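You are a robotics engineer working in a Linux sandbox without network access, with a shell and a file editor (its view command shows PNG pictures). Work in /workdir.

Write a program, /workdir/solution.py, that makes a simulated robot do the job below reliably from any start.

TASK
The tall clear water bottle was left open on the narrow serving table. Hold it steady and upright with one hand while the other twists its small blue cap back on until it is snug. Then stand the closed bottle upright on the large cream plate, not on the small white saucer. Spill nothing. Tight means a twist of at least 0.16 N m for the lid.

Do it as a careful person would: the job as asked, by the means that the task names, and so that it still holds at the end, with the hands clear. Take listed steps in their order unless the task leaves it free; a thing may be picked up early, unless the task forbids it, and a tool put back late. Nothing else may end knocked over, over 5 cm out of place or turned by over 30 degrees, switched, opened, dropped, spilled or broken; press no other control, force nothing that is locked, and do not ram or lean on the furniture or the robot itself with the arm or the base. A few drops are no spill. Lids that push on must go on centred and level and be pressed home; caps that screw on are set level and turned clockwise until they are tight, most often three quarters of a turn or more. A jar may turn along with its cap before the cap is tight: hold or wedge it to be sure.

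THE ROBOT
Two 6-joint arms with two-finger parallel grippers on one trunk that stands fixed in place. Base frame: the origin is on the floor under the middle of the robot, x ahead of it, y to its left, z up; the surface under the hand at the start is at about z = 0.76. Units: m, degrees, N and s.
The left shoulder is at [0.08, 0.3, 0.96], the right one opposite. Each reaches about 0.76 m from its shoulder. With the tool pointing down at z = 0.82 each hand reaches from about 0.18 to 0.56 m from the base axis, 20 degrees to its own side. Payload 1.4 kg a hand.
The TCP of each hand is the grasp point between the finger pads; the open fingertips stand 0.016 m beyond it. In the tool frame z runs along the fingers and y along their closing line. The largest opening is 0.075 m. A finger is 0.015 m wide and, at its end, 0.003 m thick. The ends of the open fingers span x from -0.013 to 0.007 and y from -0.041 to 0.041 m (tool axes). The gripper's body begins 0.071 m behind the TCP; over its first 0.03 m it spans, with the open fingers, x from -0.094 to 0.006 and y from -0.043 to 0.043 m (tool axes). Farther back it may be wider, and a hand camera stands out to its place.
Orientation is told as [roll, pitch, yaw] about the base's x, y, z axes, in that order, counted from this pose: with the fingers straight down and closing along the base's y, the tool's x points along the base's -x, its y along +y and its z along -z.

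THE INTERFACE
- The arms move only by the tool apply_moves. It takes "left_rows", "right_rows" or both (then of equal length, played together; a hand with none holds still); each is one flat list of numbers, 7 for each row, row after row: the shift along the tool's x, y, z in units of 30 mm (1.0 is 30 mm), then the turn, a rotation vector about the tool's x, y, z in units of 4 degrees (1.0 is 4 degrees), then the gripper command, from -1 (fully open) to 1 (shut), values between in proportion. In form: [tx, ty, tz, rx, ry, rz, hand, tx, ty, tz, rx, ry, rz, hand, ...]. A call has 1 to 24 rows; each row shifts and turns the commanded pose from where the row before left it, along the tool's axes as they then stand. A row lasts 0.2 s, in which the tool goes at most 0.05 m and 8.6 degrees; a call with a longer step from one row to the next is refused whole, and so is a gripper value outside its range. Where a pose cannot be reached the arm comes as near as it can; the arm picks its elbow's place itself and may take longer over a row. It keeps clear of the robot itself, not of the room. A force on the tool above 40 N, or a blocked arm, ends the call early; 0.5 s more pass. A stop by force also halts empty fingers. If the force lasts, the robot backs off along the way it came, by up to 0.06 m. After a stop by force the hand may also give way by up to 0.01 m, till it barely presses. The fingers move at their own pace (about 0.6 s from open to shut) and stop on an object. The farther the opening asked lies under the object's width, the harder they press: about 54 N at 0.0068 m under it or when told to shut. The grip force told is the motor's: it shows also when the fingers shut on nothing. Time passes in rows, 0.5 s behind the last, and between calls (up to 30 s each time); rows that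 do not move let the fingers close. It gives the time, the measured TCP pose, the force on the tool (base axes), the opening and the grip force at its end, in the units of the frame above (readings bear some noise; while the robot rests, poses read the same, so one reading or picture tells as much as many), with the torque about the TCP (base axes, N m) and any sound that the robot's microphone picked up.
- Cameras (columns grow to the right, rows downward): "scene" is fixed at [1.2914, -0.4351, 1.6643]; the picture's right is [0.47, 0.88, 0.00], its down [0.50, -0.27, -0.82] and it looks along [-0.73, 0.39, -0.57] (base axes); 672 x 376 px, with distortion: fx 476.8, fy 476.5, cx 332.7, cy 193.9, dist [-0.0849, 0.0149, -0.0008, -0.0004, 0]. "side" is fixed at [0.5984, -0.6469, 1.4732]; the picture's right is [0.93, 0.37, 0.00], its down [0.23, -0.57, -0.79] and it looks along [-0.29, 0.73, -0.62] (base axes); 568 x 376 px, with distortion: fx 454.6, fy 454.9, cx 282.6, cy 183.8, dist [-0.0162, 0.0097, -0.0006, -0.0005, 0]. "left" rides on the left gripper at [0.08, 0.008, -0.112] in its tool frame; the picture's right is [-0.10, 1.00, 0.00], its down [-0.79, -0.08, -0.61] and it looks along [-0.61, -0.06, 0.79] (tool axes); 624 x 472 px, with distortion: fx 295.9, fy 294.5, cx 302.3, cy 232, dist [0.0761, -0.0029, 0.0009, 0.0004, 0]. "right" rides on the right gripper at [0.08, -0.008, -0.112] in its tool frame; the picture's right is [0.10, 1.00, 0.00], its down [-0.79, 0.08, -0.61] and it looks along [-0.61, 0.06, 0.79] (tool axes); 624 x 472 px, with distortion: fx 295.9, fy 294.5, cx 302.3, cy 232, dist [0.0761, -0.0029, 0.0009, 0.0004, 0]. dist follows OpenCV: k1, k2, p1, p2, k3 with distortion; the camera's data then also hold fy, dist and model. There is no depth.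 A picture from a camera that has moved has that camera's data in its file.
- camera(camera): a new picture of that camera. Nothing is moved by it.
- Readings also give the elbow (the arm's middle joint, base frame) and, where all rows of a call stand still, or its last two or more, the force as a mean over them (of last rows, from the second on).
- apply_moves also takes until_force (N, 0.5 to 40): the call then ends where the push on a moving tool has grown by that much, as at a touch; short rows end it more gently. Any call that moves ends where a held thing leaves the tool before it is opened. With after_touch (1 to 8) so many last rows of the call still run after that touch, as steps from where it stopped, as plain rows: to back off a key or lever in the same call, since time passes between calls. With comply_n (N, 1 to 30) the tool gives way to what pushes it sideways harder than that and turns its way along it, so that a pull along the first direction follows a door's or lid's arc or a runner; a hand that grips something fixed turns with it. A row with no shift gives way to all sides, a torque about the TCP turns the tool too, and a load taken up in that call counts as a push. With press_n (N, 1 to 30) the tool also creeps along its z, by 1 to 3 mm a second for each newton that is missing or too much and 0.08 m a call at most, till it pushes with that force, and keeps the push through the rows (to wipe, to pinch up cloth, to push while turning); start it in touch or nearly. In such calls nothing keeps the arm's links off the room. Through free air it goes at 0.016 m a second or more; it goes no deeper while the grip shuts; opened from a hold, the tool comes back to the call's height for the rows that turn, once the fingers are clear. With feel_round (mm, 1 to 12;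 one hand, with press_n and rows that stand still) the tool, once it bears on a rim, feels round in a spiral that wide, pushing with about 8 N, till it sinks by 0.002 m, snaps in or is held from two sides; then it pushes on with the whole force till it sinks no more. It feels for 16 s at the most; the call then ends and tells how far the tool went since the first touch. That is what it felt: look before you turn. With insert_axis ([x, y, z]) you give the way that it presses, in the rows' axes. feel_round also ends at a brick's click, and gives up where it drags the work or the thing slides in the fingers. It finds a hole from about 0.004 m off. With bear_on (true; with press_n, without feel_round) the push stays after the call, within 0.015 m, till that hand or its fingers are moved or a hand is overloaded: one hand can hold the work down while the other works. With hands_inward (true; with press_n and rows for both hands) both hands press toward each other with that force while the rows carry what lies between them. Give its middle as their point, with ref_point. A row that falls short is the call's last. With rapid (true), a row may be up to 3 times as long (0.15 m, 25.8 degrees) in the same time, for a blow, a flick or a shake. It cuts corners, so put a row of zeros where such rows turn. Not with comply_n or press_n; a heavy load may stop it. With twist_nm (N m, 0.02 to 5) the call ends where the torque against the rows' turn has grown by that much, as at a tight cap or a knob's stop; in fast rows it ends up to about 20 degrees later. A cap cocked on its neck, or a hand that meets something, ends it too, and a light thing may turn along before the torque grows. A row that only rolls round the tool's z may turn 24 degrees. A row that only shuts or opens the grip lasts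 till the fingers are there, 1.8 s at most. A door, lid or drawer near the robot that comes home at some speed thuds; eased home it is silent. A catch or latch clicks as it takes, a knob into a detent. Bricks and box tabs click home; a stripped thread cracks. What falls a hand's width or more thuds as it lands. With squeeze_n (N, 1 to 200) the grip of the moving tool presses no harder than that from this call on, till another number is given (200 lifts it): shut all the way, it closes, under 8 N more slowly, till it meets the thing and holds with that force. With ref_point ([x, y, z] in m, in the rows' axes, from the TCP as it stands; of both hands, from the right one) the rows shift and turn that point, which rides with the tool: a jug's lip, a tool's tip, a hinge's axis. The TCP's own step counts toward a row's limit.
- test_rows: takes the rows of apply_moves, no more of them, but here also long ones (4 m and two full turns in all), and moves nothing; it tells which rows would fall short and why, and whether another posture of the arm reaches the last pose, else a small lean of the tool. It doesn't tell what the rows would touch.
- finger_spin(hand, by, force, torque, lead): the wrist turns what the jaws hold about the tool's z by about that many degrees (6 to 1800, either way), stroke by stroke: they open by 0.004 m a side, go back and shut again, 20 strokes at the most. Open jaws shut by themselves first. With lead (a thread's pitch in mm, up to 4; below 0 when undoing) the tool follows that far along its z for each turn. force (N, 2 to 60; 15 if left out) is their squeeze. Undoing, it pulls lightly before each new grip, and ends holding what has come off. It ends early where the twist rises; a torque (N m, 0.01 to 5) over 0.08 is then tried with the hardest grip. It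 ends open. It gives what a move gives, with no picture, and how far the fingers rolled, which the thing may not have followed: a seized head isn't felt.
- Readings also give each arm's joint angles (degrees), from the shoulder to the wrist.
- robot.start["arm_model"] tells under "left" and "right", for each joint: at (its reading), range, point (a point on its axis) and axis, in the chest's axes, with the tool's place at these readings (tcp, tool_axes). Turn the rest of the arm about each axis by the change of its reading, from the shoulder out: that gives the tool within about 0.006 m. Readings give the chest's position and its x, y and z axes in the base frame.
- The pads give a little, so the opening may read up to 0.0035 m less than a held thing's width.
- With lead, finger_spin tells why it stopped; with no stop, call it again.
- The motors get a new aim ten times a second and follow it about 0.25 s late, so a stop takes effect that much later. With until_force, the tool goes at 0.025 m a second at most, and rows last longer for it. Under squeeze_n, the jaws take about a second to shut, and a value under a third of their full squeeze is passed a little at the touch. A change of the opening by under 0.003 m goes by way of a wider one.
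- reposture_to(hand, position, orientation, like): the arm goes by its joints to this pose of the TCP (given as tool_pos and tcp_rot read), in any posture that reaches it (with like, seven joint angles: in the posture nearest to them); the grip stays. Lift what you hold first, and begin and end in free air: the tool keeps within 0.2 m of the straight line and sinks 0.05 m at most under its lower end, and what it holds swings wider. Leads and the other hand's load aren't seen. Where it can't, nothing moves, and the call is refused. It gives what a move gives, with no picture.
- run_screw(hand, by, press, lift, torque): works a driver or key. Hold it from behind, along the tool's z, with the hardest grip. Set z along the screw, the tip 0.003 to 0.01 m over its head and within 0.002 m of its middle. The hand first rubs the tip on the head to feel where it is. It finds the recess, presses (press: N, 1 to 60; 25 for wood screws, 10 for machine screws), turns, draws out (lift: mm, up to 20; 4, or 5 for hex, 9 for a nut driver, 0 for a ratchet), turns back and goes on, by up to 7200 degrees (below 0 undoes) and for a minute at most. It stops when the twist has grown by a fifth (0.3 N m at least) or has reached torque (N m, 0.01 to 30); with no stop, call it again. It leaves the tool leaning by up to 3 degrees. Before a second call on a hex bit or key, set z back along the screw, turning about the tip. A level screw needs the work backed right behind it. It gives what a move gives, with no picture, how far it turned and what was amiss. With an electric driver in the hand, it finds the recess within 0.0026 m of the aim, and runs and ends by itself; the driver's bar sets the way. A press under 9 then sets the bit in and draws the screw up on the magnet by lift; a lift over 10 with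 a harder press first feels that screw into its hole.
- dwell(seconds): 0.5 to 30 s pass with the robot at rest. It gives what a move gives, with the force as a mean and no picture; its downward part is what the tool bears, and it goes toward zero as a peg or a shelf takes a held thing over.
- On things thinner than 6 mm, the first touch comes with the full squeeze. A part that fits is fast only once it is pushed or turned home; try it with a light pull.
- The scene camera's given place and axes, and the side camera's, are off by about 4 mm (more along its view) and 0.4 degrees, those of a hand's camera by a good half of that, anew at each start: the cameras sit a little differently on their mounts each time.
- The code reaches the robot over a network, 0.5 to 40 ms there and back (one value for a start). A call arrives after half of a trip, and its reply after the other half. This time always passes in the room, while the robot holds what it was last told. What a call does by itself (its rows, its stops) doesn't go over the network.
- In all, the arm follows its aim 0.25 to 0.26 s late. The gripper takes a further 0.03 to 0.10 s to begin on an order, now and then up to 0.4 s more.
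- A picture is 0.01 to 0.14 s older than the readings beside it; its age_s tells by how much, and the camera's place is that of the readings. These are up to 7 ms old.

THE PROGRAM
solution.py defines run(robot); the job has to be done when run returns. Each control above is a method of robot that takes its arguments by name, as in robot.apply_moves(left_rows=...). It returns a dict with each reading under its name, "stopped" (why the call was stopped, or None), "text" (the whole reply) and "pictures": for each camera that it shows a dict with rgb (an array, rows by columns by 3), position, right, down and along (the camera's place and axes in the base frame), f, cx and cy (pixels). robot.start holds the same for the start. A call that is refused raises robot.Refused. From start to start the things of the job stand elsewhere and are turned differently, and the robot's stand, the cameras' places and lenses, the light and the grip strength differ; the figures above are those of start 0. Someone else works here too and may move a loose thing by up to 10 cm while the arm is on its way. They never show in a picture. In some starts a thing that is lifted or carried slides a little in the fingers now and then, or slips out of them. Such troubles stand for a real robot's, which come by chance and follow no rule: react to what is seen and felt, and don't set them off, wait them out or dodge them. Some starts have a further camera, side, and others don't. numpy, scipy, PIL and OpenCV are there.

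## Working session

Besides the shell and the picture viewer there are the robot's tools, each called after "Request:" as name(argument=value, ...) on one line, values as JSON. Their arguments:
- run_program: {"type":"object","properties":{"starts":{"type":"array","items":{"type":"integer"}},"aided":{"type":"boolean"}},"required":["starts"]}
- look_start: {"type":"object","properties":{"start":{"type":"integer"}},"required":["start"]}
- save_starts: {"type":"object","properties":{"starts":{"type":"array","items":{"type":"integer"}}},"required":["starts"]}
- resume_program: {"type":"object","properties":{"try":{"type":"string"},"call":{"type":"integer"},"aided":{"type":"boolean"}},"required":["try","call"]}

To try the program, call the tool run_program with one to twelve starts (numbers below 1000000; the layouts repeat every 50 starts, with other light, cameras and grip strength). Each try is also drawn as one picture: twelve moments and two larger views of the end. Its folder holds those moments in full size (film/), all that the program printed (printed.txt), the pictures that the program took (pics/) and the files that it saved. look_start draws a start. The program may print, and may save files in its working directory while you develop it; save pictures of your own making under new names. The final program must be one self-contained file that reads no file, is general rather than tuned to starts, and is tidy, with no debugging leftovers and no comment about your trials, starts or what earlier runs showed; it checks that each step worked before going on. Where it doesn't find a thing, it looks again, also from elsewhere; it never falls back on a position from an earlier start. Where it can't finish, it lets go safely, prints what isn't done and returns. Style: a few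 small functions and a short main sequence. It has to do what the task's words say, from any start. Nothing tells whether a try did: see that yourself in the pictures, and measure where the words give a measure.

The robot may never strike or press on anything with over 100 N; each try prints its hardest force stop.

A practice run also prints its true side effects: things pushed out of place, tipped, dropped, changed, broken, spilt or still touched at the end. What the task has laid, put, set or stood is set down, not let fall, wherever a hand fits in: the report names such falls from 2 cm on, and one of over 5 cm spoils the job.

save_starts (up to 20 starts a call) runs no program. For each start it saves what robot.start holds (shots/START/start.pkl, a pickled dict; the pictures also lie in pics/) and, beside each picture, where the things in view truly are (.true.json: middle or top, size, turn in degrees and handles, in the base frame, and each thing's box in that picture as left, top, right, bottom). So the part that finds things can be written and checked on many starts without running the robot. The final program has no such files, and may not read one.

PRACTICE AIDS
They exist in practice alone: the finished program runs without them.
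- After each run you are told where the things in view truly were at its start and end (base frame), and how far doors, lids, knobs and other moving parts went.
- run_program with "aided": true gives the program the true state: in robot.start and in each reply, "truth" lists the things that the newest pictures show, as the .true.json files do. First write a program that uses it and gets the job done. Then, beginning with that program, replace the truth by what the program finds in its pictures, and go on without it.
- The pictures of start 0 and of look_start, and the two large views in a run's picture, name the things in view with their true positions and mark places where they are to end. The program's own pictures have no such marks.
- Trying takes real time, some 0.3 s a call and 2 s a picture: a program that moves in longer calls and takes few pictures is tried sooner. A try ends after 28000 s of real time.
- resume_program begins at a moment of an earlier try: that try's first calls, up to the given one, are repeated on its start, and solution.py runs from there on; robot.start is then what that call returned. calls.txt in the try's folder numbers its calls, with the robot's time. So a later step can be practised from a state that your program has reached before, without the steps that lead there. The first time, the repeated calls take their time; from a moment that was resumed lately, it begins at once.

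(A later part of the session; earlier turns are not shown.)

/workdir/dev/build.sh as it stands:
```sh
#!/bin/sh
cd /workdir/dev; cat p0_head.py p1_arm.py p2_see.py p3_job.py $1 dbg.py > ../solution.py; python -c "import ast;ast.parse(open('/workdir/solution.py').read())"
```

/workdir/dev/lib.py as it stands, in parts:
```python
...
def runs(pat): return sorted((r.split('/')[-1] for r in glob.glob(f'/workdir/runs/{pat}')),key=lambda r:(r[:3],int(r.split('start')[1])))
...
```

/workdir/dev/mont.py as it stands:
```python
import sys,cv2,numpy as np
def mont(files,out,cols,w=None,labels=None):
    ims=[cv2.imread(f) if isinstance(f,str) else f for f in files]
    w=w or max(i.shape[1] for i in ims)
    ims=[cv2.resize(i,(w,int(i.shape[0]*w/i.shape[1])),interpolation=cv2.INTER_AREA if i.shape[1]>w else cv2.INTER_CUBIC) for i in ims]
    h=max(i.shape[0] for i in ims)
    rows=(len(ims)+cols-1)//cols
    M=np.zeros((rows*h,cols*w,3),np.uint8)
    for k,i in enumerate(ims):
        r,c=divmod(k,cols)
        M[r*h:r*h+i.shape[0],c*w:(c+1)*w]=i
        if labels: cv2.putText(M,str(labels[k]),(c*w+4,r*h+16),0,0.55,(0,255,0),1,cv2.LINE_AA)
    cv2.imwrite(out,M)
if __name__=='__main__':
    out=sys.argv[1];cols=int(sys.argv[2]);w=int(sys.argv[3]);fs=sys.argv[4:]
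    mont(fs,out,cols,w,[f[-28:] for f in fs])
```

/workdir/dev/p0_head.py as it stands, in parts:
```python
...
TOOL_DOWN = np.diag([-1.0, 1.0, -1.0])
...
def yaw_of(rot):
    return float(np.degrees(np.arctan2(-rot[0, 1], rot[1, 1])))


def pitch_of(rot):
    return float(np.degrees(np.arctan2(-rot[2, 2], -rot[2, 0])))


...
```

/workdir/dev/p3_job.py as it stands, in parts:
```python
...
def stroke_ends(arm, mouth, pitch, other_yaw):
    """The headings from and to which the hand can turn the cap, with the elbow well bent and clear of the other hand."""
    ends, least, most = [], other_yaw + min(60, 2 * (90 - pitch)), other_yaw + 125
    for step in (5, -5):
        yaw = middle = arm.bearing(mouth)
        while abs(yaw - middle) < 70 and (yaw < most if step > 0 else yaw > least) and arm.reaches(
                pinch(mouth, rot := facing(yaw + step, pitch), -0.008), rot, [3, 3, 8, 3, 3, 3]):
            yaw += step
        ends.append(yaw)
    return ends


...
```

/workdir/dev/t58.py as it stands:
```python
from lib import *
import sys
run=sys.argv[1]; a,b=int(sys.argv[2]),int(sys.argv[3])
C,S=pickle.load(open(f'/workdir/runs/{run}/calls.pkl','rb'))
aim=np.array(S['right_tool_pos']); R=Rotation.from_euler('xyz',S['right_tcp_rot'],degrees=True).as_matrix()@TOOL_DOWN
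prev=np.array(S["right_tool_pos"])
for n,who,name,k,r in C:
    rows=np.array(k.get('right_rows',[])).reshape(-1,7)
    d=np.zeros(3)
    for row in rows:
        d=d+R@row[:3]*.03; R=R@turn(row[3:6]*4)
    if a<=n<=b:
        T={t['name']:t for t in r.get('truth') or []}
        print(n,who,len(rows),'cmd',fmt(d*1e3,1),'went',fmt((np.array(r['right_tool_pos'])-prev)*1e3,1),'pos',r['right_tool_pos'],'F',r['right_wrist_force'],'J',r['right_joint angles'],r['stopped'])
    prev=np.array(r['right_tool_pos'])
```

View /workdir/dev/o.png

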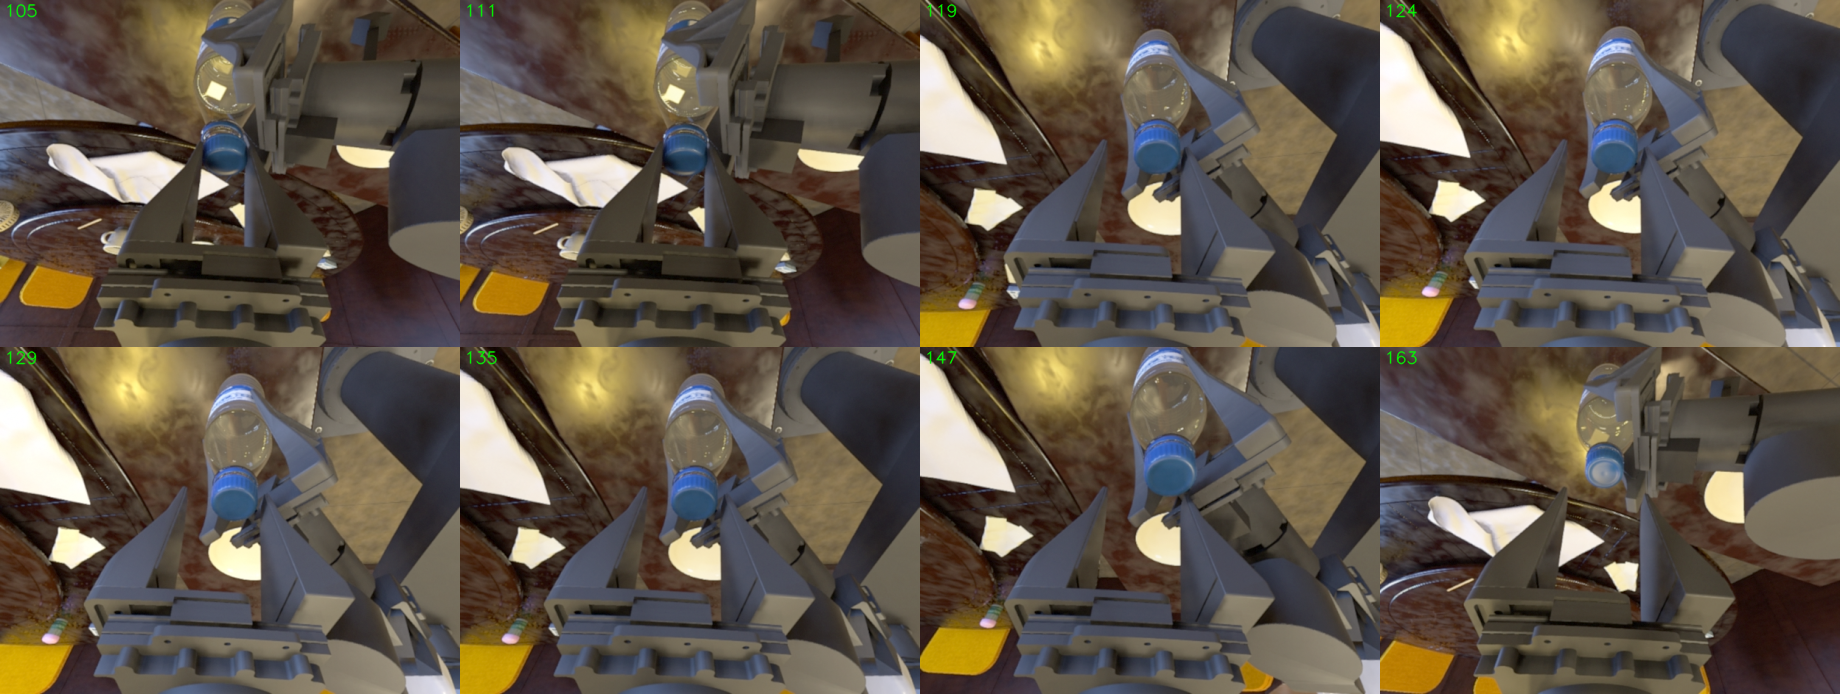

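```bash
cd /workdir/dev; ./build.sh; for r in ../runs/0[45]*; do s=${r##*start}; n=${r##*/}; [ ${n:0:3} -ge 47 ] && echo $((s%50)); done | sort -n | uniq -c | awk '{printf "%s:%s ",$2,$1}'; echo; grep -c "TEXT regrip\|TEXT swing" ../runs/0[45]*/notes.txt | grep -v ":0"
```

```text
0:2 1:2 2:2 3:3 4:1 5:2 6:1 7:3 8:2 9:1 10:1 11:2 12:1 13:8 14:2 15:1 16:1 17:2 18:1 19:2 20:1 21:1 22:2 23:1 24:7 25:1 26:1 27:1 33:2 41:1 46:12 48:1 49:4 
../runs/046_start206/notes.txt:40
../runs/056_start96/notes.txt:2
../runs/057_start417/notes.txt:1
```

Request:
run_program(starts=[1101,428,429,430,431,432,434,435,436,437,438,439], aided=true)

```text
start 1101: the program ran to its end; ended at 274 s after 221 calls; force stops 0; side effects: none; picture: runs/059_start1101/film.png
truly, at the start (base frame, m): water bottle middle [0.442, -0.275, 0.866], turned 6.0 degrees; side plate middle [0.414, 0.141, 0.77], turned 5.0 degrees; lid middle [0.438, -0.34, 0.766], turned -90.0 degrees
truly, at the end (base frame, m): water bottle middle [0.41, 0.143, 0.873], turned 73.0 degrees; side plate middle [0.414, 0.141, 0.77], turned 5.0 degrees; lid middle [0.41, 0.143, 0.976], turned 91.0 degrees
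right hand out of reach, approached as f']
[113 p28] TEXT regrip ['right hand out of reach, approached as f']
[114 p28] TEXT regrip ['right hand out of reach, approached as f']
[115 p28] TEXT regrip ['right hand out of reach, approached as f']
[116 p28] TEXT regrip ['right hand out of reach, approached as f']
[118 p29] TEXT regrip ['right hand out of reach, approached as f']
[119 p29] TEXT regrip ['right hand out of reach, approached as f']
[120 p29] TEXT regrip ['right hand out of reach, approached as f']
[121 p29] TEXT regrip ['right hand out of reach, approached as f']
[123 p30] TEXT regrip ['right hand out of reach, approached as f']
[124 p30] TEXT regrip ['right hand out of reach, approached as f']
[125 p30] TEXT regrip ['right hand out of reach, approached as f']
[126 p30] TEXT regrip ['right hand out of reach, approached as f']
[134 p31] TEXT regrip ['right hand out of reach, approached as f']
[135 p31] TEXT regrip ['right hand out of reach, approached as f']
[136 p31] TEXT regrip ['right hand out of reach, approached as f']
[137 p31] TEXT regrip ['right hand out of reach, approached as f']
Trouble: the right hand did not get to its place
[141 p31] RESYNC right [10,7,-18]
[153 p33] TEXT regrip ['right hand out of reach, approached as f']
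[154 p33] TEXT regrip ['right hand out of reach, approached as f']
[156 p34] TEXT regrip ['right hand out of reach, approached as f']
[157 p34] TEXT regrip ['right hand out of reach, approached as f']
[158 p34] TEXT regrip ['right hand out of reach, approached as f']
[159 p34] TEXT regrip ['right hand out of reach, approached as f']
[161 p35] TEXT regrip ['right hand out of reach, approached as f']
[162 p35] TEXT regrip ['right hand out of reach, approached as f']
[163 p35] TEXT regrip ['right hand out of reach, approached as f']
[164 p35] TEXT regrip ['right hand out of reach, approached as f']
[166 p36] TEXT regrip ['right hand out of reach, approached as f']
[167 p36] TEXT regrip ['right hand out of reach, approached as f']
[168 p36] TEXT regrip ['right hand out of reach, approached as f']
[169 p36] TEXT regrip ['right hand out of reach, approached as f']
[177 p36] stroke True 104.91 [-0.08,0.18,0.31,0.34,0.36,0.34,0.42] 30.7 B[402,-186,867]t1 C[400,-186,970]t1y26
The cap is tight after 272 degrees, with 0.42 N m at the wrist.
[212 p51] end 0.89 [0.300,0.500] [-4,2] B[410,143,873]t0 C[410,143,976]t0y91
[217 p53] check False [-1,-0] [-1,-8] [-4,-6]
[221 p55] time 273.7
Done: the closed bottle stands on the plate.

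start 428: the program ran to its end; ended at 379 s after 281 calls; force stops 0; side effects: none; picture: runs/059_start428/film.png
truly, at the start (base frame, m): water bottle middle [0.543, -0.504, 0.866], turned 117.0 degrees; side plate middle [0.457, 0.17, 0.77], turned -24.0 degrees; lid middle [0.48, -0.587, 0.766], turned -90.0 degrees
truly, at the end (base frame, m): water bottle middle [0.442, 0.169, 0.873], turned -169.0 degrees; side plate middle [0.457, 0.17, 0.77], turned -24.0 degrees; lid middle [0.442, 0.169, 0.976], turned 98.0 degrees
[63 p22] watch 0.49 7.1 0.0 true 1.5
Trouble: the bottle has been moved
[182 p54] SEATED after 3 want [1.5,-0.2] B[425,-172,867]t1 C[426,-173,973]t1y-37
[236 p63] stroke True 118.0 [-0.07,0.15,0.29,0.25,0.29,0.32,0.41,0.36,0.37,0.38,0.60] 30.9 B[421,-178,868]t6 C[421,-190,971]t6y48
The cap is tight after 277 degrees, with 0.60 N m at the wrist.
[271 p78] end 0.85 [1.700,-1.100] [-15,-1] B[442,169,873]t0 C[442,169,976]t0y98
[274 p78] RESYNC left [-3,5,-11]
[277 p80] check False [-4,-2] [-0,-0] [-11,1]
[281 p82] time 378.8
Done: the closed bottle stands on the plate.

start 429: the program ran to its end; ended at 311 s after 250 calls; force stops 0; side effects: none; picture: runs/059_start429/film.png
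truly, at the start (base frame, m): water bottle middle [0.47, -0.31, 0.866], turned -20.0 degrees; side plate middle [0.399, 0.143, 0.77], turned 176.0 degrees; lid middle [0.48, -0.446, 0.766], turned -90.0 degrees
truly, at the end (base frame, m): water bottle middle [0.403, 0.145, 0.873], turned -7.0 degrees; side plate middle [0.399, 0.143, 0.77], turned 176.0 degrees; lid middle [0.403, 0.145, 0.976], turned 25.0 degrees
[44 p13] watch 0.42 29.7 0.0 true 35.5
[46 p14] watch 0.43 30.4 0.0 true 35.5
[48 p15] watch 0.4 31.3 0.0 true 35.1
[50 p16] watch 0.41 30.8 0.0 true 35.3
[52 p17] watch 0.4 30.6 0.0 true 36.5
[127 p31] SEATED after 1 want [0.8,0.0] B[413,-161,867]t1 C[413,-160,973]t1y-56
[178 p40] stroke True 111.78 [-0.13,0.15,0.25,0.38,0.37,0.27,0.38,0.46] 31.1 B[410,-165,867]t2 C[408,-166,971]t2y30
The cap is tight after 274 degrees, with 0.46 N m at the wrist.
[186 p42] TEXT bear ['stopped in row 8 (left hand): the held thing left the tool; ']
[187 p42] SLID 85 29.0 B[405,-152,868]t4 C[399,-147,971]t4y27
Trouble: the bottle slipped in the hand
[241 p63] end 0.88 [-2.200,0.000] [4,2] B[403,145,873]t0 C[403,145,976]t0y25
[246 p65] check False [5,3] [0,-0] [-0,-1]
[250 p67] time 311.1
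Done: the closed bottle stands on the plate.

start 430: the program ran to its end; ended at 252 s after 216 calls; force stops 0; side effects: none; picture: runs/059_start430/film.png
truly, at the start (base frame, m): water bottle middle [0.529, -0.138, 0.866], turned -117.0 degrees; side plate middle [0.421, 0.246, 0.77], turned 117.0 degrees; lid middle [0.48, -0.307, 0.766], turned -90.0 degrees; cloth napkin middle [0.823, -0.251, 0.768]
truly, at the end (base frame, m): water bottle middle [0.426, 0.251, 0.873], turned -52.0 degrees; side plate middle [0.421, 0.246, 0.77], turned 117.0 degrees; lid middle [0.426, 0.251, 0.976], turned 61.0 degrees
[92 p24] SEATED after 1 want [0.5,0.0] B[468,-149,867]t0 C[468,-148,974]t6y-70
[169 p37] stroke True 79.45 [-0.12,0.24,0.30,0.30,0.39,0.41,0.36,0.35,0.50] 30.8 B[467,-151,867]t2 C[466,-148,971]t2y-8
The cap is tight after 297 degrees, with 0.50 N m at the wrist.
[207 p54] end 0.86 [2.900,-2.300] [5,5] B[426,251,873]t0 C[426,251,976]t0y61
[212 p56] check False [-0,4] [-7,-4] [-1,-3]
[216 p58] time 252.4
Done: the closed bottle stands on the plate.

start 431: the program ran to its end; ended at 245 s after 197 calls; force stops 0; side effects: none; picture: runs/059_start431/film.png
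truly, at the start (base frame, m): water bottle middle [0.446, -0.137, 0.866], turned 19.0 degrees; side plate middle [0.605, 0.228, 0.77], turned -151.0 degrees; lid middle [0.58, -0.292, 0.766], turned -90.0 degrees
truly, at the end (base frame, m): water bottle middle [0.609, 0.225, 0.873], turned 61.0 degrees; side plate middle [0.605, 0.228, 0.77], turned -151.0 degrees; lid middle [0.609, 0.225, 0.976], turned 69.0 degrees
[97 p23] SEATED after 4 want [1.5,-0.2] B[446,-138,867]t0 C[446,-139,973]t0y-68
[152 p33] stroke True 21.38 [-0.10,0.29,0.30,0.42] 30.7 B[445,-141,867]t2 C[446,-144,971]t2y27
The cap is tight after 268 degrees, with 0.42 N m at the wrist.
[188 p49] end 0.9 [-5.000,-3.800] [4,-3] B[609,225,873]t0 C[609,225,976]t0y69
[193 p51] check False [2,-1] [-5,6] [-3,4]
[197 p53] time 244.6
Done: the closed bottle stands on the plate.

start 432: the program ran to its end; ended at 235 s after 189 calls; force stops 0; side effects: none; picture: runs/059_start432/film.png
truly, at the start (base frame, m): water bottle middle [0.406, -0.194, 0.866], turned 73.0 degrees; side plate middle [0.403, 0.287, 0.77], turned 99.0 degrees; lid middle [0.446, -0.34, 0.766], turned -90.0 degrees; cloth napkin middle [0.823, -0.251, 0.768]
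truly, at the end (base frame, m): water bottle middle [0.405, 0.277, 0.873], turned 171.0 degrees; side plate middle [0.403, 0.287, 0.77], turned 99.0 degrees; lid middle [0.405, 0.277, 0.976], turned 120.0 degrees
[101 p24] SEATED after 4 want [-0.2,-0.5] B[408,-194,867]t0 C[408,-194,973]t0y-67
[138 p30] stroke True 107.15 [-0.12,0.21,0.31,0.37,0.35,0.33,0.38,0.56] 30.4 B[405,-197,867]t2 C[402,-197,971]t2y21
The cap is tight after 275 degrees, with 0.56 N m at the wrist.
[180 p49] end 0.9 [-0.700,-3.500] [2,-10] B[405,277,873]t0 C[405,277,976]t0y120
[185 p51] check False [-7,-7] [-2,1] [7,-2]
[189 p53] time 235.1
Done: the closed bottle stands on the plate.

start 434: the program ran to its end; ended at 239 s after 205 calls; force stops 0; side effects: none; picture: runs/059_start434/film.png
truly, at the start (base frame, m): water bottle middle [0.49, -0.083, 0.866], turned 107.0 degrees; side plate middle [0.528, 0.342, 0.77], turned -5.0 degrees; lid middle [0.48, -0.265, 0.766], turned -90.0 degrees; cloth napkin middle [0.823, -0.301, 0.768]
truly, at the end (base frame, m): water bottle middle [0.524, 0.335, 0.873], turned 153.0 degrees; side plate middle [0.528, 0.342, 0.77], turned -5.0 degrees; lid middle [0.524, 0.335, 0.976], turned 62.0 degrees
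[85 p20] SEATED after 1 want [0.5,0.0] B[492,-82,867]t0 C[492,-82,973]t0y-74
[155 p33] stroke True 67.06 [-0.12,0.20,0.41,0.38,0.35,0.36,0.38,0.49] 30.8 B[492,-83,867]t0 C[492,-82,970]t1y15
The cap is tight after 271 degrees, with 0.49 N m at the wrist.
[182 p45] watch 0.51 10.2 0.0 true -0.9
[188 p48] watch 0.48 10.2 10.2 true -0.7
[196 p51] end 0.88 [-0.600,1.800] [-4,-7] B[524,335,873]t0 C[524,335,976]t0y62
[201 p53] check False [2,-3] [4,-1] [-1,-5]
[205 p55] time 239.1
Done: the closed bottle stands on the plate.

start 435: the program ran to its end; ended at 258 s after 222 calls; force stops 0; side effects: none; picture: runs/059_start435/film.png
truly, at the start (base frame, m): water bottle middle [0.43, -0.157, 0.866], turned -107.0 degrees; side plate middle [0.448, 0.359, 0.77], turned 157.0 degrees; lid middle [0.409, -0.34, 0.766], turned -90.0 degrees; cloth napkin middle [0.823, -0.251, 0.768]
truly, at the end (base frame, m): water bottle middle [0.453, 0.366, 0.873], turned -11.0 degrees; side plate middle [0.448, 0.359, 0.77], turned 157.0 degrees; lid middle [0.453, 0.366, 0.976], turned 85.0 degrees
[99 p23] SEATED after 3 want [0.5,0.0] B[430,-158,867]t0 C[430,-159,974]t5y-60
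[168 p35] stroke True 45.23 [-0.17,0.21,0.30,0.29,0.34,0.35,0.35,0.42] 30.4 B[428,-161,867]t1 C[428,-162,970]t0y-12
The cap is tight after 314 degrees, with 0.42 N m at the wrist.
[213 p55] end 0.86 [-3.000,3.500] [5,7] B[453,366,873]t0 C[453,366,976]t0y85
[218 p57] check False [3,9] [0,-11] [2,-13]
[222 p59] time 258.2
Done: the closed bottle stands on the plate.

start 436: the program ran to its end; ended at 259 s after 202 calls; force stops 0; side effects: none; picture: runs/059_start436/film.png
truly, at the start (base frame, m): water bottle middle [0.471, -0.186, 0.866], turned -131.0 degrees; side plate middle [0.455, 0.28, 0.77], turned 145.0 degrees; lid middle [0.519, -0.34, 0.766], turned -90.0 degrees; cloth napkin middle [0.823, -0.251, 0.768]
truly, at the end (base frame, m): water bottle middle [0.465, 0.285, 0.873], turned -47.0 degrees; side plate middle [0.455, 0.28, 0.77], turned 145.0 degrees; lid middle [0.465, 0.285, 0.976], turned 110.0 degrees
[109 p25] SEATED after 6 want [-0.5,0.2] B[471,-187,867]t0 C[471,-187,973]t0y-64
[150 p32] stroke True 48.44 [-0.11,0.16,0.31,0.27,0.35,0.37,0.44] 30.3 B[470,-189,867]t0 C[470,-189,970]t0y25
The cap is tight after 272 degrees, with 0.44 N m at the wrist.
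[179 p45] watch 0.66 8.8 0.0 true 6.5
[193 p51] end 0.86 [0.300,-1.000] [10,5] B[465,285,873]t0 C[465,285,976]t0y110
[198 p53] check False [7,4] [-5,-1] [-1,1]
[202 p55] time 259.4
Done: the closed bottle stands on the plate.

start 437: the program ran to its end; ended at 237 s after 182 calls; force stops 0; side effects: none; picture: runs/059_start437/film.png
truly, at the start (base frame, m): water bottle middle [0.388, -0.299, 0.866], turned 78.0 degrees; side plate middle [0.502, 0.114, 0.77], turned 162.0 degrees; lid middle [0.53, -0.497, 0.766], turned -90.0 degrees; cloth napkin middle [0.873, -0.251, 0.768]
truly, at the end (base frame, m): water bottle middle [0.503, 0.117, 0.873], turned 111.0 degrees; side plate middle [0.502, 0.114, 0.77], turned 162.0 degrees; lid middle [0.503, 0.117, 0.976], turned 73.0 degrees
[44 p12] TEXT bear ['stopped in row 7 (left hand): the arm was blocked; the comma']
[90 p23] SEATED after 1 want [0.5,0.0] B[407,-202,867]t0 C[407,-202,973]t1y-50
[135 p31] stroke True 106.46 [-0.15,0.15,0.30,0.36,0.36,0.37,0.35,0.37,0.47] 30.6 B[410,-200,868]t3 C[410,-194,971]t4y39
The cap is tight after 269 degrees, with 0.47 N m at the wrist.
[160 p42] watch 0.7 9.4 -2.2 true -0.9
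[172 p47] end 0.89 [-4.500,2.400] [1,3] B[503,117,873]t0 C[503,117,976]t0y73
[175 p47] RESYNC left [-3,-2,10]
[178 p49] check False [-7,6] [-0,-5] [8,-8]
[182 p51] time 237.0
Done: the closed bottle stands on the plate.

start 438: the program ran to its end; ended at 246 s after 186 calls; force stops 0; side effects: none; picture: runs/059_start438/film.png
truly, at the start (base frame, m): water bottle middle [0.433, -0.15, 0.866], turned -57.0 degrees; side plate middle [0.436, 0.168, 0.77], turned 101.0 degrees; lid middle [0.43, -0.364, 0.766], turned -90.0 degrees; cloth napkin middle [0.773, -0.201, 0.768]
truly, at the end (base frame, m): water bottle middle [0.46, 0.173, 0.873], turned -1.0 degrees; side plate middle [0.436, 0.168, 0.77], turned 101.0 degrees; lid middle [0.46, 0.173, 0.976], turned 88.0 degrees
[101 p25] SEATED after 6 want [0.0,-0.2] B[434,-151,867]t0 C[434,-151,973]t0y-59
[143 p32] stroke True 26.66 [-0.12,0.23,0.33,0.32,0.36,0.31,0.42] 30.1 B[433,-153,867]t1 C[433,-154,970]t1y30
The cap is tight after 273 degrees, with 0.42 N m at the wrist.
[151 p34] TEXT bear ['stopped in row 8 (left hand): the arm was blocked; the comma']
[154 p35] TEXT bear ['stopped in row 6 (left hand): the arm was blocked; the comma']
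[176 p45] end 0.86 [-4.500,5.700] [24,5] B[460,173,873]t0 C[460,173,976]t0y88
[179 p45] RESYNC left [4,-3,11]
[182 p47] check False [4,1] [-11,-23] [9,-19]
[186 p49] time 246.1
Done: the closed bottle stands on the plate.

start 439: the program ran to its end; ended at 252 s after 208 calls; force stops 0; side effects: none; picture: runs/059_start439/film.png
truly, at the start (base frame, m): water bottle middle [0.484, -0.123, 0.866], turned 55.0 degrees; side plate middle [0.442, 0.361, 0.77], turned 146.0 degrees; lid middle [0.547, -0.34, 0.766], turned -90.0 degrees; cloth napkin middle [0.823, -0.251, 0.768]
truly, at the end (base frame, m): water bottle middle [0.434, 0.355, 0.873], turned 141.0 degrees; side plate middle [0.442, 0.361, 0.77], turned 146.0 degrees; lid middle [0.434, 0.355, 0.976], turned 122.0 degrees
[88 p20] SEATED after 1 want [0.5,0.0] B[484,-125,867]t0 C[483,-125,973]t0y-54
[157 p32] stroke True 19.61 [-0.06,0.37,0.58] 30.6 B[483,-127,867]t0 C[482,-127,970]t0y34
The cap is tight after 273 degrees, with 0.58 N m at the wrist.
[178 p41] watch 0.49 5.6 0.0 true -0.4
[180 p42] watch 0.5 6.0 0.0 true -1.7
[199 p51] end 0.9 [5.100,-0.800] [-8,-6] B[434,355,873]t0 C[434,355,976]t0y122
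[204 p53] check False [-2,-1] [1,-1] [-5,-6]
[208 p55] time 252.1
Done: the closed bottle stands on the plate.
```

```bash
cd /workdir/dev; grep -n -E "ranges|stroke|neck_capped|SEATED|TROUBLE" ../runs/059_start1101/notes.txt | cut -c1-190; python t58.py 059_start1101 103 131 | cut -c1-200; python - <<'E'
import pickle,numpy as np
C,S=pickle.load(open('/workdir/runs/059_start1101/calls.pkl','rb'))
print(S['arm_model']['right']['range'])
r=[c for c in C if c[0]==114][0][4]
print({k:v for k,v in r.items() if k not in('truth',)})
E
grep -rh -m2 "out of reach" ../runs/0[0-2]*/printed.txt | cut -c1-400 | sort | uniq | head -5; for r in 046_start206 056_start96 057_start417; do grep -E "ranges" ../runs/$r/notes.txt | head -2; done
```

```text
32:[100 p25] SEATED after 2 want [1.0,-0.2] B[407,-182,867]t1 C[408,-181,973]t1y-62
33:[101 p26] neck_capped 0.86 [-0.6,-0.0,-1.3]
34:[101 p26] ranges 84 [74.000,-46.000] -54.65
35:[102 p26] stroke False 47.54 [0.09] 30.6 B[406,-182,867]t0 C[406,-183,973]t0y-110
36:[107 p27] neck_capped 0.87 [-5.9,0.8,-2.4]
39:[112 p28] neck_capped 0.85 [-0.6,-0.5,0.9]
44:[117 p29] neck_capped 0.86 [-0.1,-0.4,0.5]
49:[122 p30] neck_capped 0.87 [0.1,0.5,-0.7]
54:[128 p30] stroke False 119.31 [0.12] 30.4 B[404,-184,867]t1 C[402,-184,972]t1y130
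55:[133 p31] neck_capped 0.87 [-5.9,-4.1,1.2]
60:[137 p31] TROUBLE the right hand did not get to its place B[405,-184,867]t1 C[403,-184,971]t1y131
62:[142 p31] ranges 84 [74.000,-46.000] -54.65
63:[147 p32] neck_capped 0.92 [0.2,-0.4,2.4]
64:[150 p33] neck_capped 0.85 [-3.9,-0.8,-4.0]
67:[155 p34] neck_capped 0.86 [1.0,1.1,0.3]
72:[160 p35] neck_capped 0.87 [-0.2,-1.5,2.6]
77:[165 p36] neck_capped 0.86 [-0.0,-0.1,0.0]
82:[177 p36] stroke True 104.91 [-0.08,0.18,0.31,0.34,0.36,0.34,0.42] 30.7 B[402,-186,867]t1 C[400,-186,970]t1y26
103 stroke 1 cmd [0.5,-0.9,7.5] went [0.0,-0.1,0.4] pos [0.4036, -0.182, 0.9838] F [1.1, 1.5, 1.9] J [18.6, 17.9, 0.0, 81.8, 70.9, 100.2, 47.5] None
104 stroke 1 cmd [-0.0,-0.0,-0.0] went [-0.1,0.4,0.0] pos [0.4035, -0.1816, 0.9838] F [-1.8, 0.0, 0.5] J [18.6, 18.0, 0.0, 81.8, 70.9, 100.2, 47.5] None
105 regrip 2 cmd [3.4,3.4,1.3] went [2.6,3.8,1.4] pos [0.4061, -0.1778, 0.9852] F [-7.0, -2.2, -3.1] J [16.6, 23.8, 0.0, 73.7, 77.9, 94.7, 46.3] None
106 swing 16 cmd [1.8,-4.4,-0.0] went [6.0,-5.5,-3.9] pos [0.4121, -0.1833, 0.9813] F [2.9, 1.1, 0.8] J [21.6, 25.1, 0.0, 72.8, 78.6, 85.4, -51.6] None
108 regrip 2 cmd [-5.9,0.8,-4.4] went [-3.2,0.1,-0.6] pos [0.4089, -0.1832, 0.9807] F [5.6, 0.6, 5.0] J [21.9, 23.1, 0.0, 75.6, 76.6, 85.6, -51.5] None
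109 regrip 1 cmd [-4.8,0.8,-0.3] went [-0.5,0.2,0.1] pos [0.4084, -0.183, 0.9808] F [5.1, -0.1, 3.3] J [22.1, 23.0, 0.0, 75.9, 76.4, 85.9, -51.6] None
110 regrip 1 cmd [-4.4,0.7,-0.3] went [0.0,0.0,0.0] pos [0.4084, -0.183, 0.9808] F [6.0, 0.1, 3.0] J [22.1, 23.0, 0.0, 75.9, 76.4, 85.9, -51.6] None
111 regrip 1 cmd [-4.5,0.6,-0.1] went [0.0,0.0,0.0] pos [0.4084, -0.183, 0.9808] F [6.2, -0.7, 2.6] J [22.1, 23.0, 0.0, 75.9, 76.4, 85.9, -51.6] None
113 regrip 2 cmd [-6.1,0.2,0.8] went [0.0,0.0,0.0] pos [0.4084, -0.183, 0.9808] F [6.0, 1.0, 2.5] J [22.1, 23.0, 0.0, 75.9, 76.4, 85.9, -51.6] None
114 regrip 1 cmd [-4.9,0.2,0.7] went [0.0,0.0,0.0] pos [0.4084, -0.183, 0.9808] F [4.8, 0.6, 3.0] J [22.1, 23.0, 0.0, 75.9, 76.4, 85.9, -51.6] None
115 regrip 1 cmd [-4.9,0.1,0.8] went [0.0,0.1,-0.2] pos [0.4084, -0.1829, 0.9806] F [5.4, 0.5, 2.4] J [22.1, 23.0, 0.0, 75.9, 76.4, 85.9, -51.6] None
116 regrip 1 cmd [-4.8,0.1,1.0] went [0.0,0.0,0.0] pos [0.4084, -0.1829, 0.9806] F [5.2, 0.3, 2.6] J [22.1, 23.0, 0.0, 75.9, 76.4, 85.9, -51.6] None
118 regrip 2 cmd [-6.1,-0.3,1.9] went [0.0,0.0,0.0] pos [0.4084, -0.1829, 0.9806] F [5.9, 0.5, 1.3] J [22.1, 23.0, 0.0, 75.9, 76.4, 86.0, -51.6] None
119 regrip 1 cmd [-4.8,-0.3,1.6] went [0.0,0.0,0.0] pos [0.4084, -0.1829, 0.9806] F [5.7, 0.0, 1.7] J [22.1, 23.0, 0.0, 75.9, 76.4, 86.0, -51.6] None
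120 regrip 1 cmd [-4.8,-0.3,1.7] went [0.0,0.0,0.0] pos [0.4084, -0.1829, 0.9806] F [5.4, 0.3, 2.8] J [22.1, 23.0, 0.0, 75.9, 76.4, 86.0, -51.6] None
121 regrip 1 cmd [-4.8,-0.3,1.7] went [0.0,0.1,0.0] pos [0.4084, -0.1828, 0.9806] F [6.6, -0.6, 3.5] J [22.1, 22.9, 0.0, 76.0, 76.4, 86.0, -51.6] None
123 regrip 2 cmd [-6.0,-0.0,1.6] went [-0.1,0.0,0.0] pos [0.4083, -0.1828, 0.9806] F [6.0, 0.7, 3.0] J [22.1, 22.9, 0.0, 76.0, 76.4, 86.0, -51.6] None
124 regrip 1 cmd [-4.7,-0.0,1.4] went [0.0,0.0,0.0] pos [0.4083, -0.1828, 0.9806] F [6.6, 0.1, 3.0] J [22.1, 22.9, 0.0, 76.0, 76.4, 86.0, -51.6] None
125 regrip 1 cmd [-4.6,-0.0,1.4] went [0.0,0.0,0.0] pos [0.4083, -0.1828, 0.9806] F [5.3, -0.4, 2.4] J [22.1, 22.9, 0.0, 76.0, 76.3, 86.0, -51.6] None
126 regrip 1 cmd [-4.6,-0.1,1.5] went [0.0,0.0,0.0] pos [0.4083, -0.1828, 0.9806] F [5.3, 0.4, 1.7] J [22.1, 22.9, 0.0, 76.0, 76.3, 86.0, -51.6] None
127 regrip 1 cmd [-0.0,-0.0,-0.0] went [-4.7,0.3,-1.4] pos [0.4036, -0.1825, 0.9792] F [3.1, 1.0, 1.5] J [22.4, 22.6, 0.0, 76.7, 76.7, 85.7, -51.7] None
128 swing 19 cmd [-8.7,1.1,0.2] went [-2.2,-0.7,0.1] pos [0.4014, -0.1832, 0.9793] F [2.0, -1.8, 0.7] J [16.0, 22.2, 0.0, 77.2, 78.1, 96.9, 60.9] None
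129 stroke 1 cmd [1.8,-1.8,0.2] went [0.3,-0.1,0.1] pos [0.4017, -0.1833, 0.9794] F [3.7, 0.8, 2.2] J [15.9, 22.2, 0.0, 77.2, 78.1, 96.9, 61.0] None
130 stroke 1 cmd [-0.0,-0.0,-0.0] went [-5.9,0.3,-1.8] pos [0.3958, -0.183, 0.9776] F [4.7, 0.5, 1.7] J [16.0, 22.1, 0.0, 77.8, 78.9, 96.4, 61.0] None
131 regrip 1 cmd [1.2,5.7,1.9] went [-3.1,5.3,1.3] pos [0.3927, -0.1777, 0.9789] F [2.5, 0.6, -0.1] J [16.1, 22.1, 0.0, 77.7, 79.3, 94.7, 61.0] None
[[-148.0, 173.0], [-88.0, 118.0], [0.0, 0.0], [2.0, 175.0], [-88.0, 88.0], [2.0, 178.0], [-118.0, 118.0]]
{'stopped': None, 'time': 148.7, 'left_tool_pos': [0.4077, -0.1901, 0.8731], 'left_tcp_rot': [0.7, -74.2, -55.7], 'left_wrist_force': [-2.3, 1.0, 1.5], 'left_moment': [0.11, -0.17, 0.05], 'left_finger_gap': 0.0627, 'left_finger_force': 34.4, 'left_joint angles': [54.6, 42.6, 0.0, 104.6, -41.4, 89.6, -0.3], 'left_elbow': [0.1766, 0.1363, 1.1537], 'right_tool_pos': [0.4084, -0.183, 0.9808], 'right_tcp_rot': [-1.2, -6.1, 73.9], 'right_wrist_force': [4.8, 0.6, 3.0], 'right_moment': [0.05, 0.1, -0.02], 'right_finger_gap': 0.0528, 'right_finger_force': 0.0, 'right_joint angles': [22.1, 23.0, 0.0, 75.9, 76.4, 85.9, -51.6], 'right_elbow': [0.1742, -0.2555, 1.2034], 'right hand out of reach, approached as far as the arm can': 'row 1 (row 1: the arm would meet the other arm; short by 0.005 m and 1.0 degrees)', "right joints allow a turn about the tool's z of": [180.0, 0.0], 'chest position': [0.0, -0.0001, 0.96], 'chest axes': [[1.0, 0.0, 0.0], [0.0, 1.0, 0.0], [0.0, 0.0, 1.0]]}
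[418 p99] TEXT swing ['right hand out of reach, approached as f']
[80 p18] TEXT seat_cap ['right hand out of reach, approached as f']
[89 p21] TEXT swing ['right hand out of reach, approached as f']
[90 p20] TEXT seat_cap ['right hand out of reach, approached as f']
[91 p22] TEXT regrip ['right hand out of reach, approached as f']
[99 p25] ranges 66 [81.000,1.000] -44.54
[186 p45] ranges 42 [105.000,50.000] -1.23
[103 p23] ranges 42 [92.000,22.000] -37.58
```

```bash
cd /workdir/dev; cat > t60.py <<'E'
from lib import *
import collections
rows=[]; why=collections.Counter()
for run in runs('0[45]*'):
    if int(run[:3])<46: continue
    try: C,S=pickle.load(open(f'/workdir/runs/{run}/calls.pkl','rb'))
    except Exception: continue
    most=-999;msgs=[]
    for n,who,name,k,r in C:
        m=[v for key,v in r.items() if 'out of reach' in key]
        if m:
            t=str(m[0]); why[(who,t[t.find(':')+2:t.find(';')][:60])]+=1
        if who in('swing','regrip'):
            R=[Rotation.from_euler('xyz',r[a+'_tcp_rot'],degrees=True).as_matrix()@TOOL_DOWN for a in('right','left')]
            d=yaw_of(R[0])-yaw_of(R[1]); most=max(most,d); p=pitch_of(R[0])
            if m: msgs.append(round(d))
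    if most>-999: rows.append((round(most),round(p),run,len(msgs),sorted(set(msgs))))
for r in sorted(rows):
    if r[3] or r[0]>120: print(r)
print(len(rows),'runs'); [print(k,v) for k,v in why.most_common()]
E
timeout 400 python t60.py
```

```text
(106, 41, '056_start96', 2, [56, 57])
(121, 40, '050_start299', 0, [])
(124, 65, '047_start268', 0, [])
(125, 65, '046_start152', 0, [])
(125, 78, '046_start153', 0, [])
(126, 42, '050_start313', 0, [])
(126, 42, '056_start13', 0, [])
(126, 42, '057_start13', 0, [])
(126, 42, '057_start413', 0, [])
(126, 43, '055_start13', 0, [])
(126, 43, '057_start63', 0, [])
(126, 66, '046_start206', 0, [])
(126, 78, '054_start260', 0, [])
(126, 78, '059_start438', 0, [])
(126, 83, '054_start255', 0, [])
(126, 84, '054_start266', 0, [])
(126, 89, '047_start257', 0, [])
(126, 90, '055_start7', 0, [])
(126, 90, '056_start7', 0, [])
(127, 42, '051_start296', 0, [])
(127, 66, '050_start254', 0, [])
(127, 71, '054_start273', 0, [])
(127, 79, '059_start431', 0, [])
(127, 82, '054_start275', 0, [])
(127, 83, '046_start205', 0, [])
(127, 84, '059_start435', 0, [])
(128, 42, '047_start296', 0, [])
(128, 42, '050_start296', 0, [])
(128, 42, '057_start96', 0, [])
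(128, 47, '047_start271', 0, [])
(128, 60, '050_start283', 0, [])
(128, 65, '059_start439', 0, [])
(128, 72, '047_start259', 0, [])
(128, 82, '057_start403', 0, [])
(128, 83, '046_start201', 0, [])
(128, 83, '054_start264', 0, [])
(128, 83, '059_start429', 0, [])
(128, 84, '050_start251', 0, [])
(128, 84, '059_start437', 0, [])
(129, 72, '059_start430', 0, [])
(129, 78, '050_start253', 0, [])
(129, 82, '059_start432', 0, [])
(129, 83, '054_start270', 0, [])
(129, 83, '059_start1101', 32, [128, 129])
(129, 84, '054_start269', 0, [])
(129, 84, '054_start276', 0, [])
(130, 41, '047_start263', 0, [])
(130, 42, '057_start417', 1, [59])
(130, 48, '047_start267', 0, [])
(130, 65, '050_start250', 0, [])
(130, 83, '054_start262', 0, [])
(130, 83, '059_start428', 0, [])
(131, 47, '047_start258', 0, [])
(137, 46, '052_start296', 0, [])
78 runs
('regrip', 'the arm would meet the other arm') 34
('let_go', "the arm would meet the robot's body") 21
('bear', 'the arm would meet the other arm') 12
('let_go', "the arm can't take that pose from this posture") 5
('park', "the arm can't take that pose from this posture") 2
('swing', 'the arm would meet the other arm') 1
```

```bash
cd /workdir/dev; sed -n 1,46p ../runs/059_start428/notes.txt | cut -c1-170; echo ...; grep -E "stroke|neck_capped" ../runs/059_start428/notes.txt | cut -c1-170; echo; grep -n -B3 -A4 "blocked" ../runs/059_start438/notes.txt ../runs/059_start437/notes.txt -h | cut -c1-170; sed -i 's/other_yaw + 125/other_yaw + 115/' p3_job.py; grep -n "other_yaw + 115" p3_job.py
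```

```text
[30 p11] survey [-45,32] [-10,5] [-10,-2]
[35 p14] hover right None B[543,-504,866]t0 C[480,-587,766]t0y-90
[38 p15] first 0.79 [37,-29,-40] [5.500,-0.600] B[543,-504,866]t0 C[480,-587,766]t0y-90
[43 p16] close 0.86 [44,-27,-33] [6.100,-1.300] B[543,-504,866]t0 C[480,-587,766]t0y-90
[48 p17] close 0.79 [43,-26,-29] [6.900,-1.600] B[543,-504,866]t0 C[480,-587,766]t0y-90
[52 p17] before B[543,-504,866]t0 C[480,-587,766]t0y-90
[53 p17] grip 61.6 [554,-500,825] B[543,-505,867]t0 C[480,-587,766]t0y-90
[54 p17] carry 0 4.4 [-2,1,-12] lag [18,-7,42] 61.6 B[540,-504,878]t2 C[480,-587,766]t0y-90
[55 p18] watch 0.65 -4.6 0.0 true 1.6
[56 p18] carry 0.14 4.68 [-1,-1,-10] lag [18,-4,41] 61.6 B[542,-464,880]t2 C[480,-587,766]t0y-90
[57 p19] watch 0.54 6.6 0.0 true 1.8
[58 p19] carry 0.17 4.86 [2,-2,-7] lag [16,-2,39] 61.6 B[543,-423,883]t1 C[480,-587,766]t0y-90
[59 p20] watch 0.53 4.6 0.0 true 1.1
[60 p20] carry 0.2 4.96 [-0,-1,-11] lag [19,-2,42] 61.6 B[535,-382,880]t2 C[480,-587,766]t0y-90
[61 p21] watch 0.54 7.0 0.0 true 0.8
[62 p21] carry 0.25 5.19 [-1,-1,-8] lag [20,-1,40] 61.6 B[526,-343,882]t2 C[480,-587,766]t0y-90
[63 p22] watch 0.49 7.1 0.0 true 1.5
[64 p22] carry 0.33 5.31 [2,-1,-5] lag [18,1,37] 61.6 B[516,-306,886]t1 C[480,-587,766]t0y-90
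[65 p23] watch 0.59 -3.6 0.0 true 0.6
[66 p23] carry 0.5 5.3 [1,-1,-6] lag [19,3,37] 61.6 B[501,-271,885]t1 C[480,-587,766]t0y-90
[67 p24] watch 0.62 -4.0 0.0 true 0.2
[68 p24] carry 1.0 5.36 [2,-1,-4] lag [17,3,34] 61.6 B[485,-238,887]t1 C[480,-587,766]t0y-90
[69 p25] watch 0.63 -4.5 0.0 true 0.6
[70 p25] set down [1,-2,3] -0 61.6 B[484,-238,867]t0 C[480,-587,766]t0y-90
[81 p28] hover left [42,-30,0] B[484,-238,866]t0 C[480,-587,766]t0y-90
[81 p28] TROUBLE the bottle has been moved B[484,-238,866]t0 C[480,-587,766]t0y-90
[98 p35] survey [-19,-1] [-4,0] [-8,-2]
[104 p38] hover left [17,-0,0] B[484,-238,866]t0 C[480,-587,766]t0y-90
[108 p39] first 0.83 [13,8,-6] [3.400,-3.400] B[484,-238,866]t0 C[480,-587,766]t0y-90
[111 p40] close 0.84 [18,10,-4] [2.000,-2.800] B[484,-238,866]t0 C[480,-587,766]t0y-90
[115 p41] close 0.87 [22,5,-3] [0.800,-0.300] B[484,-238,866]t0 C[480,-587,766]t0y-90
[122 p41] before B[484,-238,866]t0 C[480,-587,766]t0y-90
[123 p41] grip 61.6 [489,-235,851] B[484,-238,866]t0 C[480,-587,766]t0y-90
[124 p41] carry 0 4.4 [0,-1,-14] lag [9,-10,56] 61.6 B[484,-240,874]t2 C[480,-587,766]t0y-90
[125 p42] watch 0.71 -2.0 0.0 true 4.5
[126 p42] carry 0.5 4.76 [-1,2,-17] lag [11,-15,58] 61.6 B[453,-204,872]t2 C[480,-587,766]t0y-90
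[127 p43] watch 0.72 -2.1 0.0 true 3.0
[128 p43] carry 1.0 5.22 [1,-1,-10] lag [10,-13,52] 61.6 B[426,-174,881]t1 C[480,-587,766]t0y-90
[129 p44] watch 0.69 -1.7 0.0 true 0.9
[130 p44] set down [-1,1,2] -1 61.6 B[424,-172,867]t1 C[480,-587,766]t0y-90
[133 p45] cap 0.95 [-11,18,4] [7.200,-5.100] 85 B[424,-172,867]t1 C[480,-587,766]t0y-90
[133 p45] cap hover 74
[135 p46] cap 0.85 [12,-3,-16] [6.600,-6.900] 75 B[424,-172,867]t1 C[480,-587,766]t0y-90
[140 p47] cap 0.79 [4,-2,2] [6.000,-5.400] 74 B[425,-172,867]t1 C[480,-587,766]t0y-90
[145 p48] cap 0.77 [1,-0,0] [6.500,-5.700] 74 B[425,-172,867]t1 C[480,-587,766]t0y-90
[148 p48] cap low [0,-0,3] B[425,-172,867]t1 C[480,-587,766]t0y-90
...
[183 p55] neck_capped 0.86 [-1.1,-1.3,1.5]
[184 p55] stroke False 40.41 [0.15] 30.9 B[424,-174,867]t1 C[424,-176,973]t2y-77
[189 p56] neck_capped 0.89 [0.9,-2.5,3.2]
[194 p57] neck_capped 0.89 [0.2,-1.3,-2.5]
[198 p58] neck_capped 0.89 [0.5,0.6,0.6]
[202 p59] neck_capped 0.89 [-0.1,0.8,-0.1]
[204 p59] stroke False 119.01 [0.14] 31.1 B[422,-177,868]t5 C[421,-185,972]t5y165
[209 p60] neck_capped 0.91 [0.6,-4.5,2.0]
[214 p61] neck_capped 0.91 [0.4,-0.7,-1.9]
[219 p62] neck_capped 0.9 [0.7,1.2,-1.4]
[224 p63] neck_capped 0.91 [-0.5,0.1,1.9]
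[236 p63] stroke True 118.0 [-0.07,0.15,0.29,0.25,0.29,0.32,0.41,0.36,0.37,0.38,0.60] 30.9 B[421,-178,868]t6 C[421,-190,971]t6y48

38-[135 p32] neck_capped 0.89 [0.1,0.6,-0.7]
39-[143 p32] stroke True 26.66 [-0.12,0.23,0.33,0.32,0.36,0.31,0.42] 30.1 B[433,-153,867]t1 C[433,-154,970]t1y30
40-[150 p34] plate [3,2] [-3,-321] B[433,-153,867]t1 C[433,-154,970]t1y30
41:[151 p34] TEXT bear ['stopped in row 8 (left hand): the arm was blocked; the comma']
42-[151 p34] carry 0 4.4 [-6,9,-37] lag [0,0,0] 63.1 B[423,-141,869]t8 C[432,-152,971]t8y31
43-[152 p34] carry 0.11 4.4 [3,-8,15] lag [5,-1,21] 63.1 B[450,-123,917]t3 C[446,-119,1020]t3y37
44-[153 p35] watch 0.72 5.5 0.0 true 4.3
45:[154 p35] TEXT bear ['stopped in row 6 (left hand): the arm was blocked; the comma']
46-[154 p35] carry 0.12 3.8 [-7,1,-24] lag [0,0,0] 63.1 B[451,-72,882]t5 C[456,-78,985]t5y43
47-[155 p35] carry 0.14 3.8 [5,-6,12] lag [3,-1,16] 63.1 B[472,-43,916]t3 C[468,-41,1019]t3y50
48-[156 p36] watch 0.69 5.4 0.0 true 2.7
49-[157 p36] carry 0.17 3.8 [5,-6,12] lag [2,-1,15] 63.1 B[479,-4,916]t3 C[474,-3,1020]t3y57
--
5-[37 p12] close 0.88 [-13,-18,34] [-1.600,3.100] B[388,-299,866]t0 C[530,-497,766]t0y-90
6-[42 p12] before B[388,-299,866]t0 C[530,-497,766]t0y-90
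7-[43 p12] grip 62.3 [374,-309,887] B[388,-299,867]t0 C[530,-497,766]t0y-90
8:[44 p12] TEXT bear ['stopped in row 7 (left hand): the arm was blocked; the comma']
9-[44 p12] carry 0 4.4 [1,-0,-23] lag [0,0,0] 61.5 B[387,-299,867]t2 C[530,-497,766]t0y-90
10-[45 p12] carry 0.33 4.4 [-1,-2,-13] lag [7,-9,55] 61.5 B[392,-269,875]t1 C[530,-497,766]t0y-90
11-[46 p13] watch 0.72 3.9 0.0 true 3.1
12-[47 p13] carry 0.5 4.74 [-0,-2,-10] lag [8,-10,53] 61.5 B[400,-236,879]t0 C[530,-497,766]t0y-90
340:    ends, least, most = [], other_yaw + min(60, 2 * (90 - pitch)), other_yaw + 115
```

```bash
cd /workdir/dev; ./build.sh
```

```text
(no output)
```

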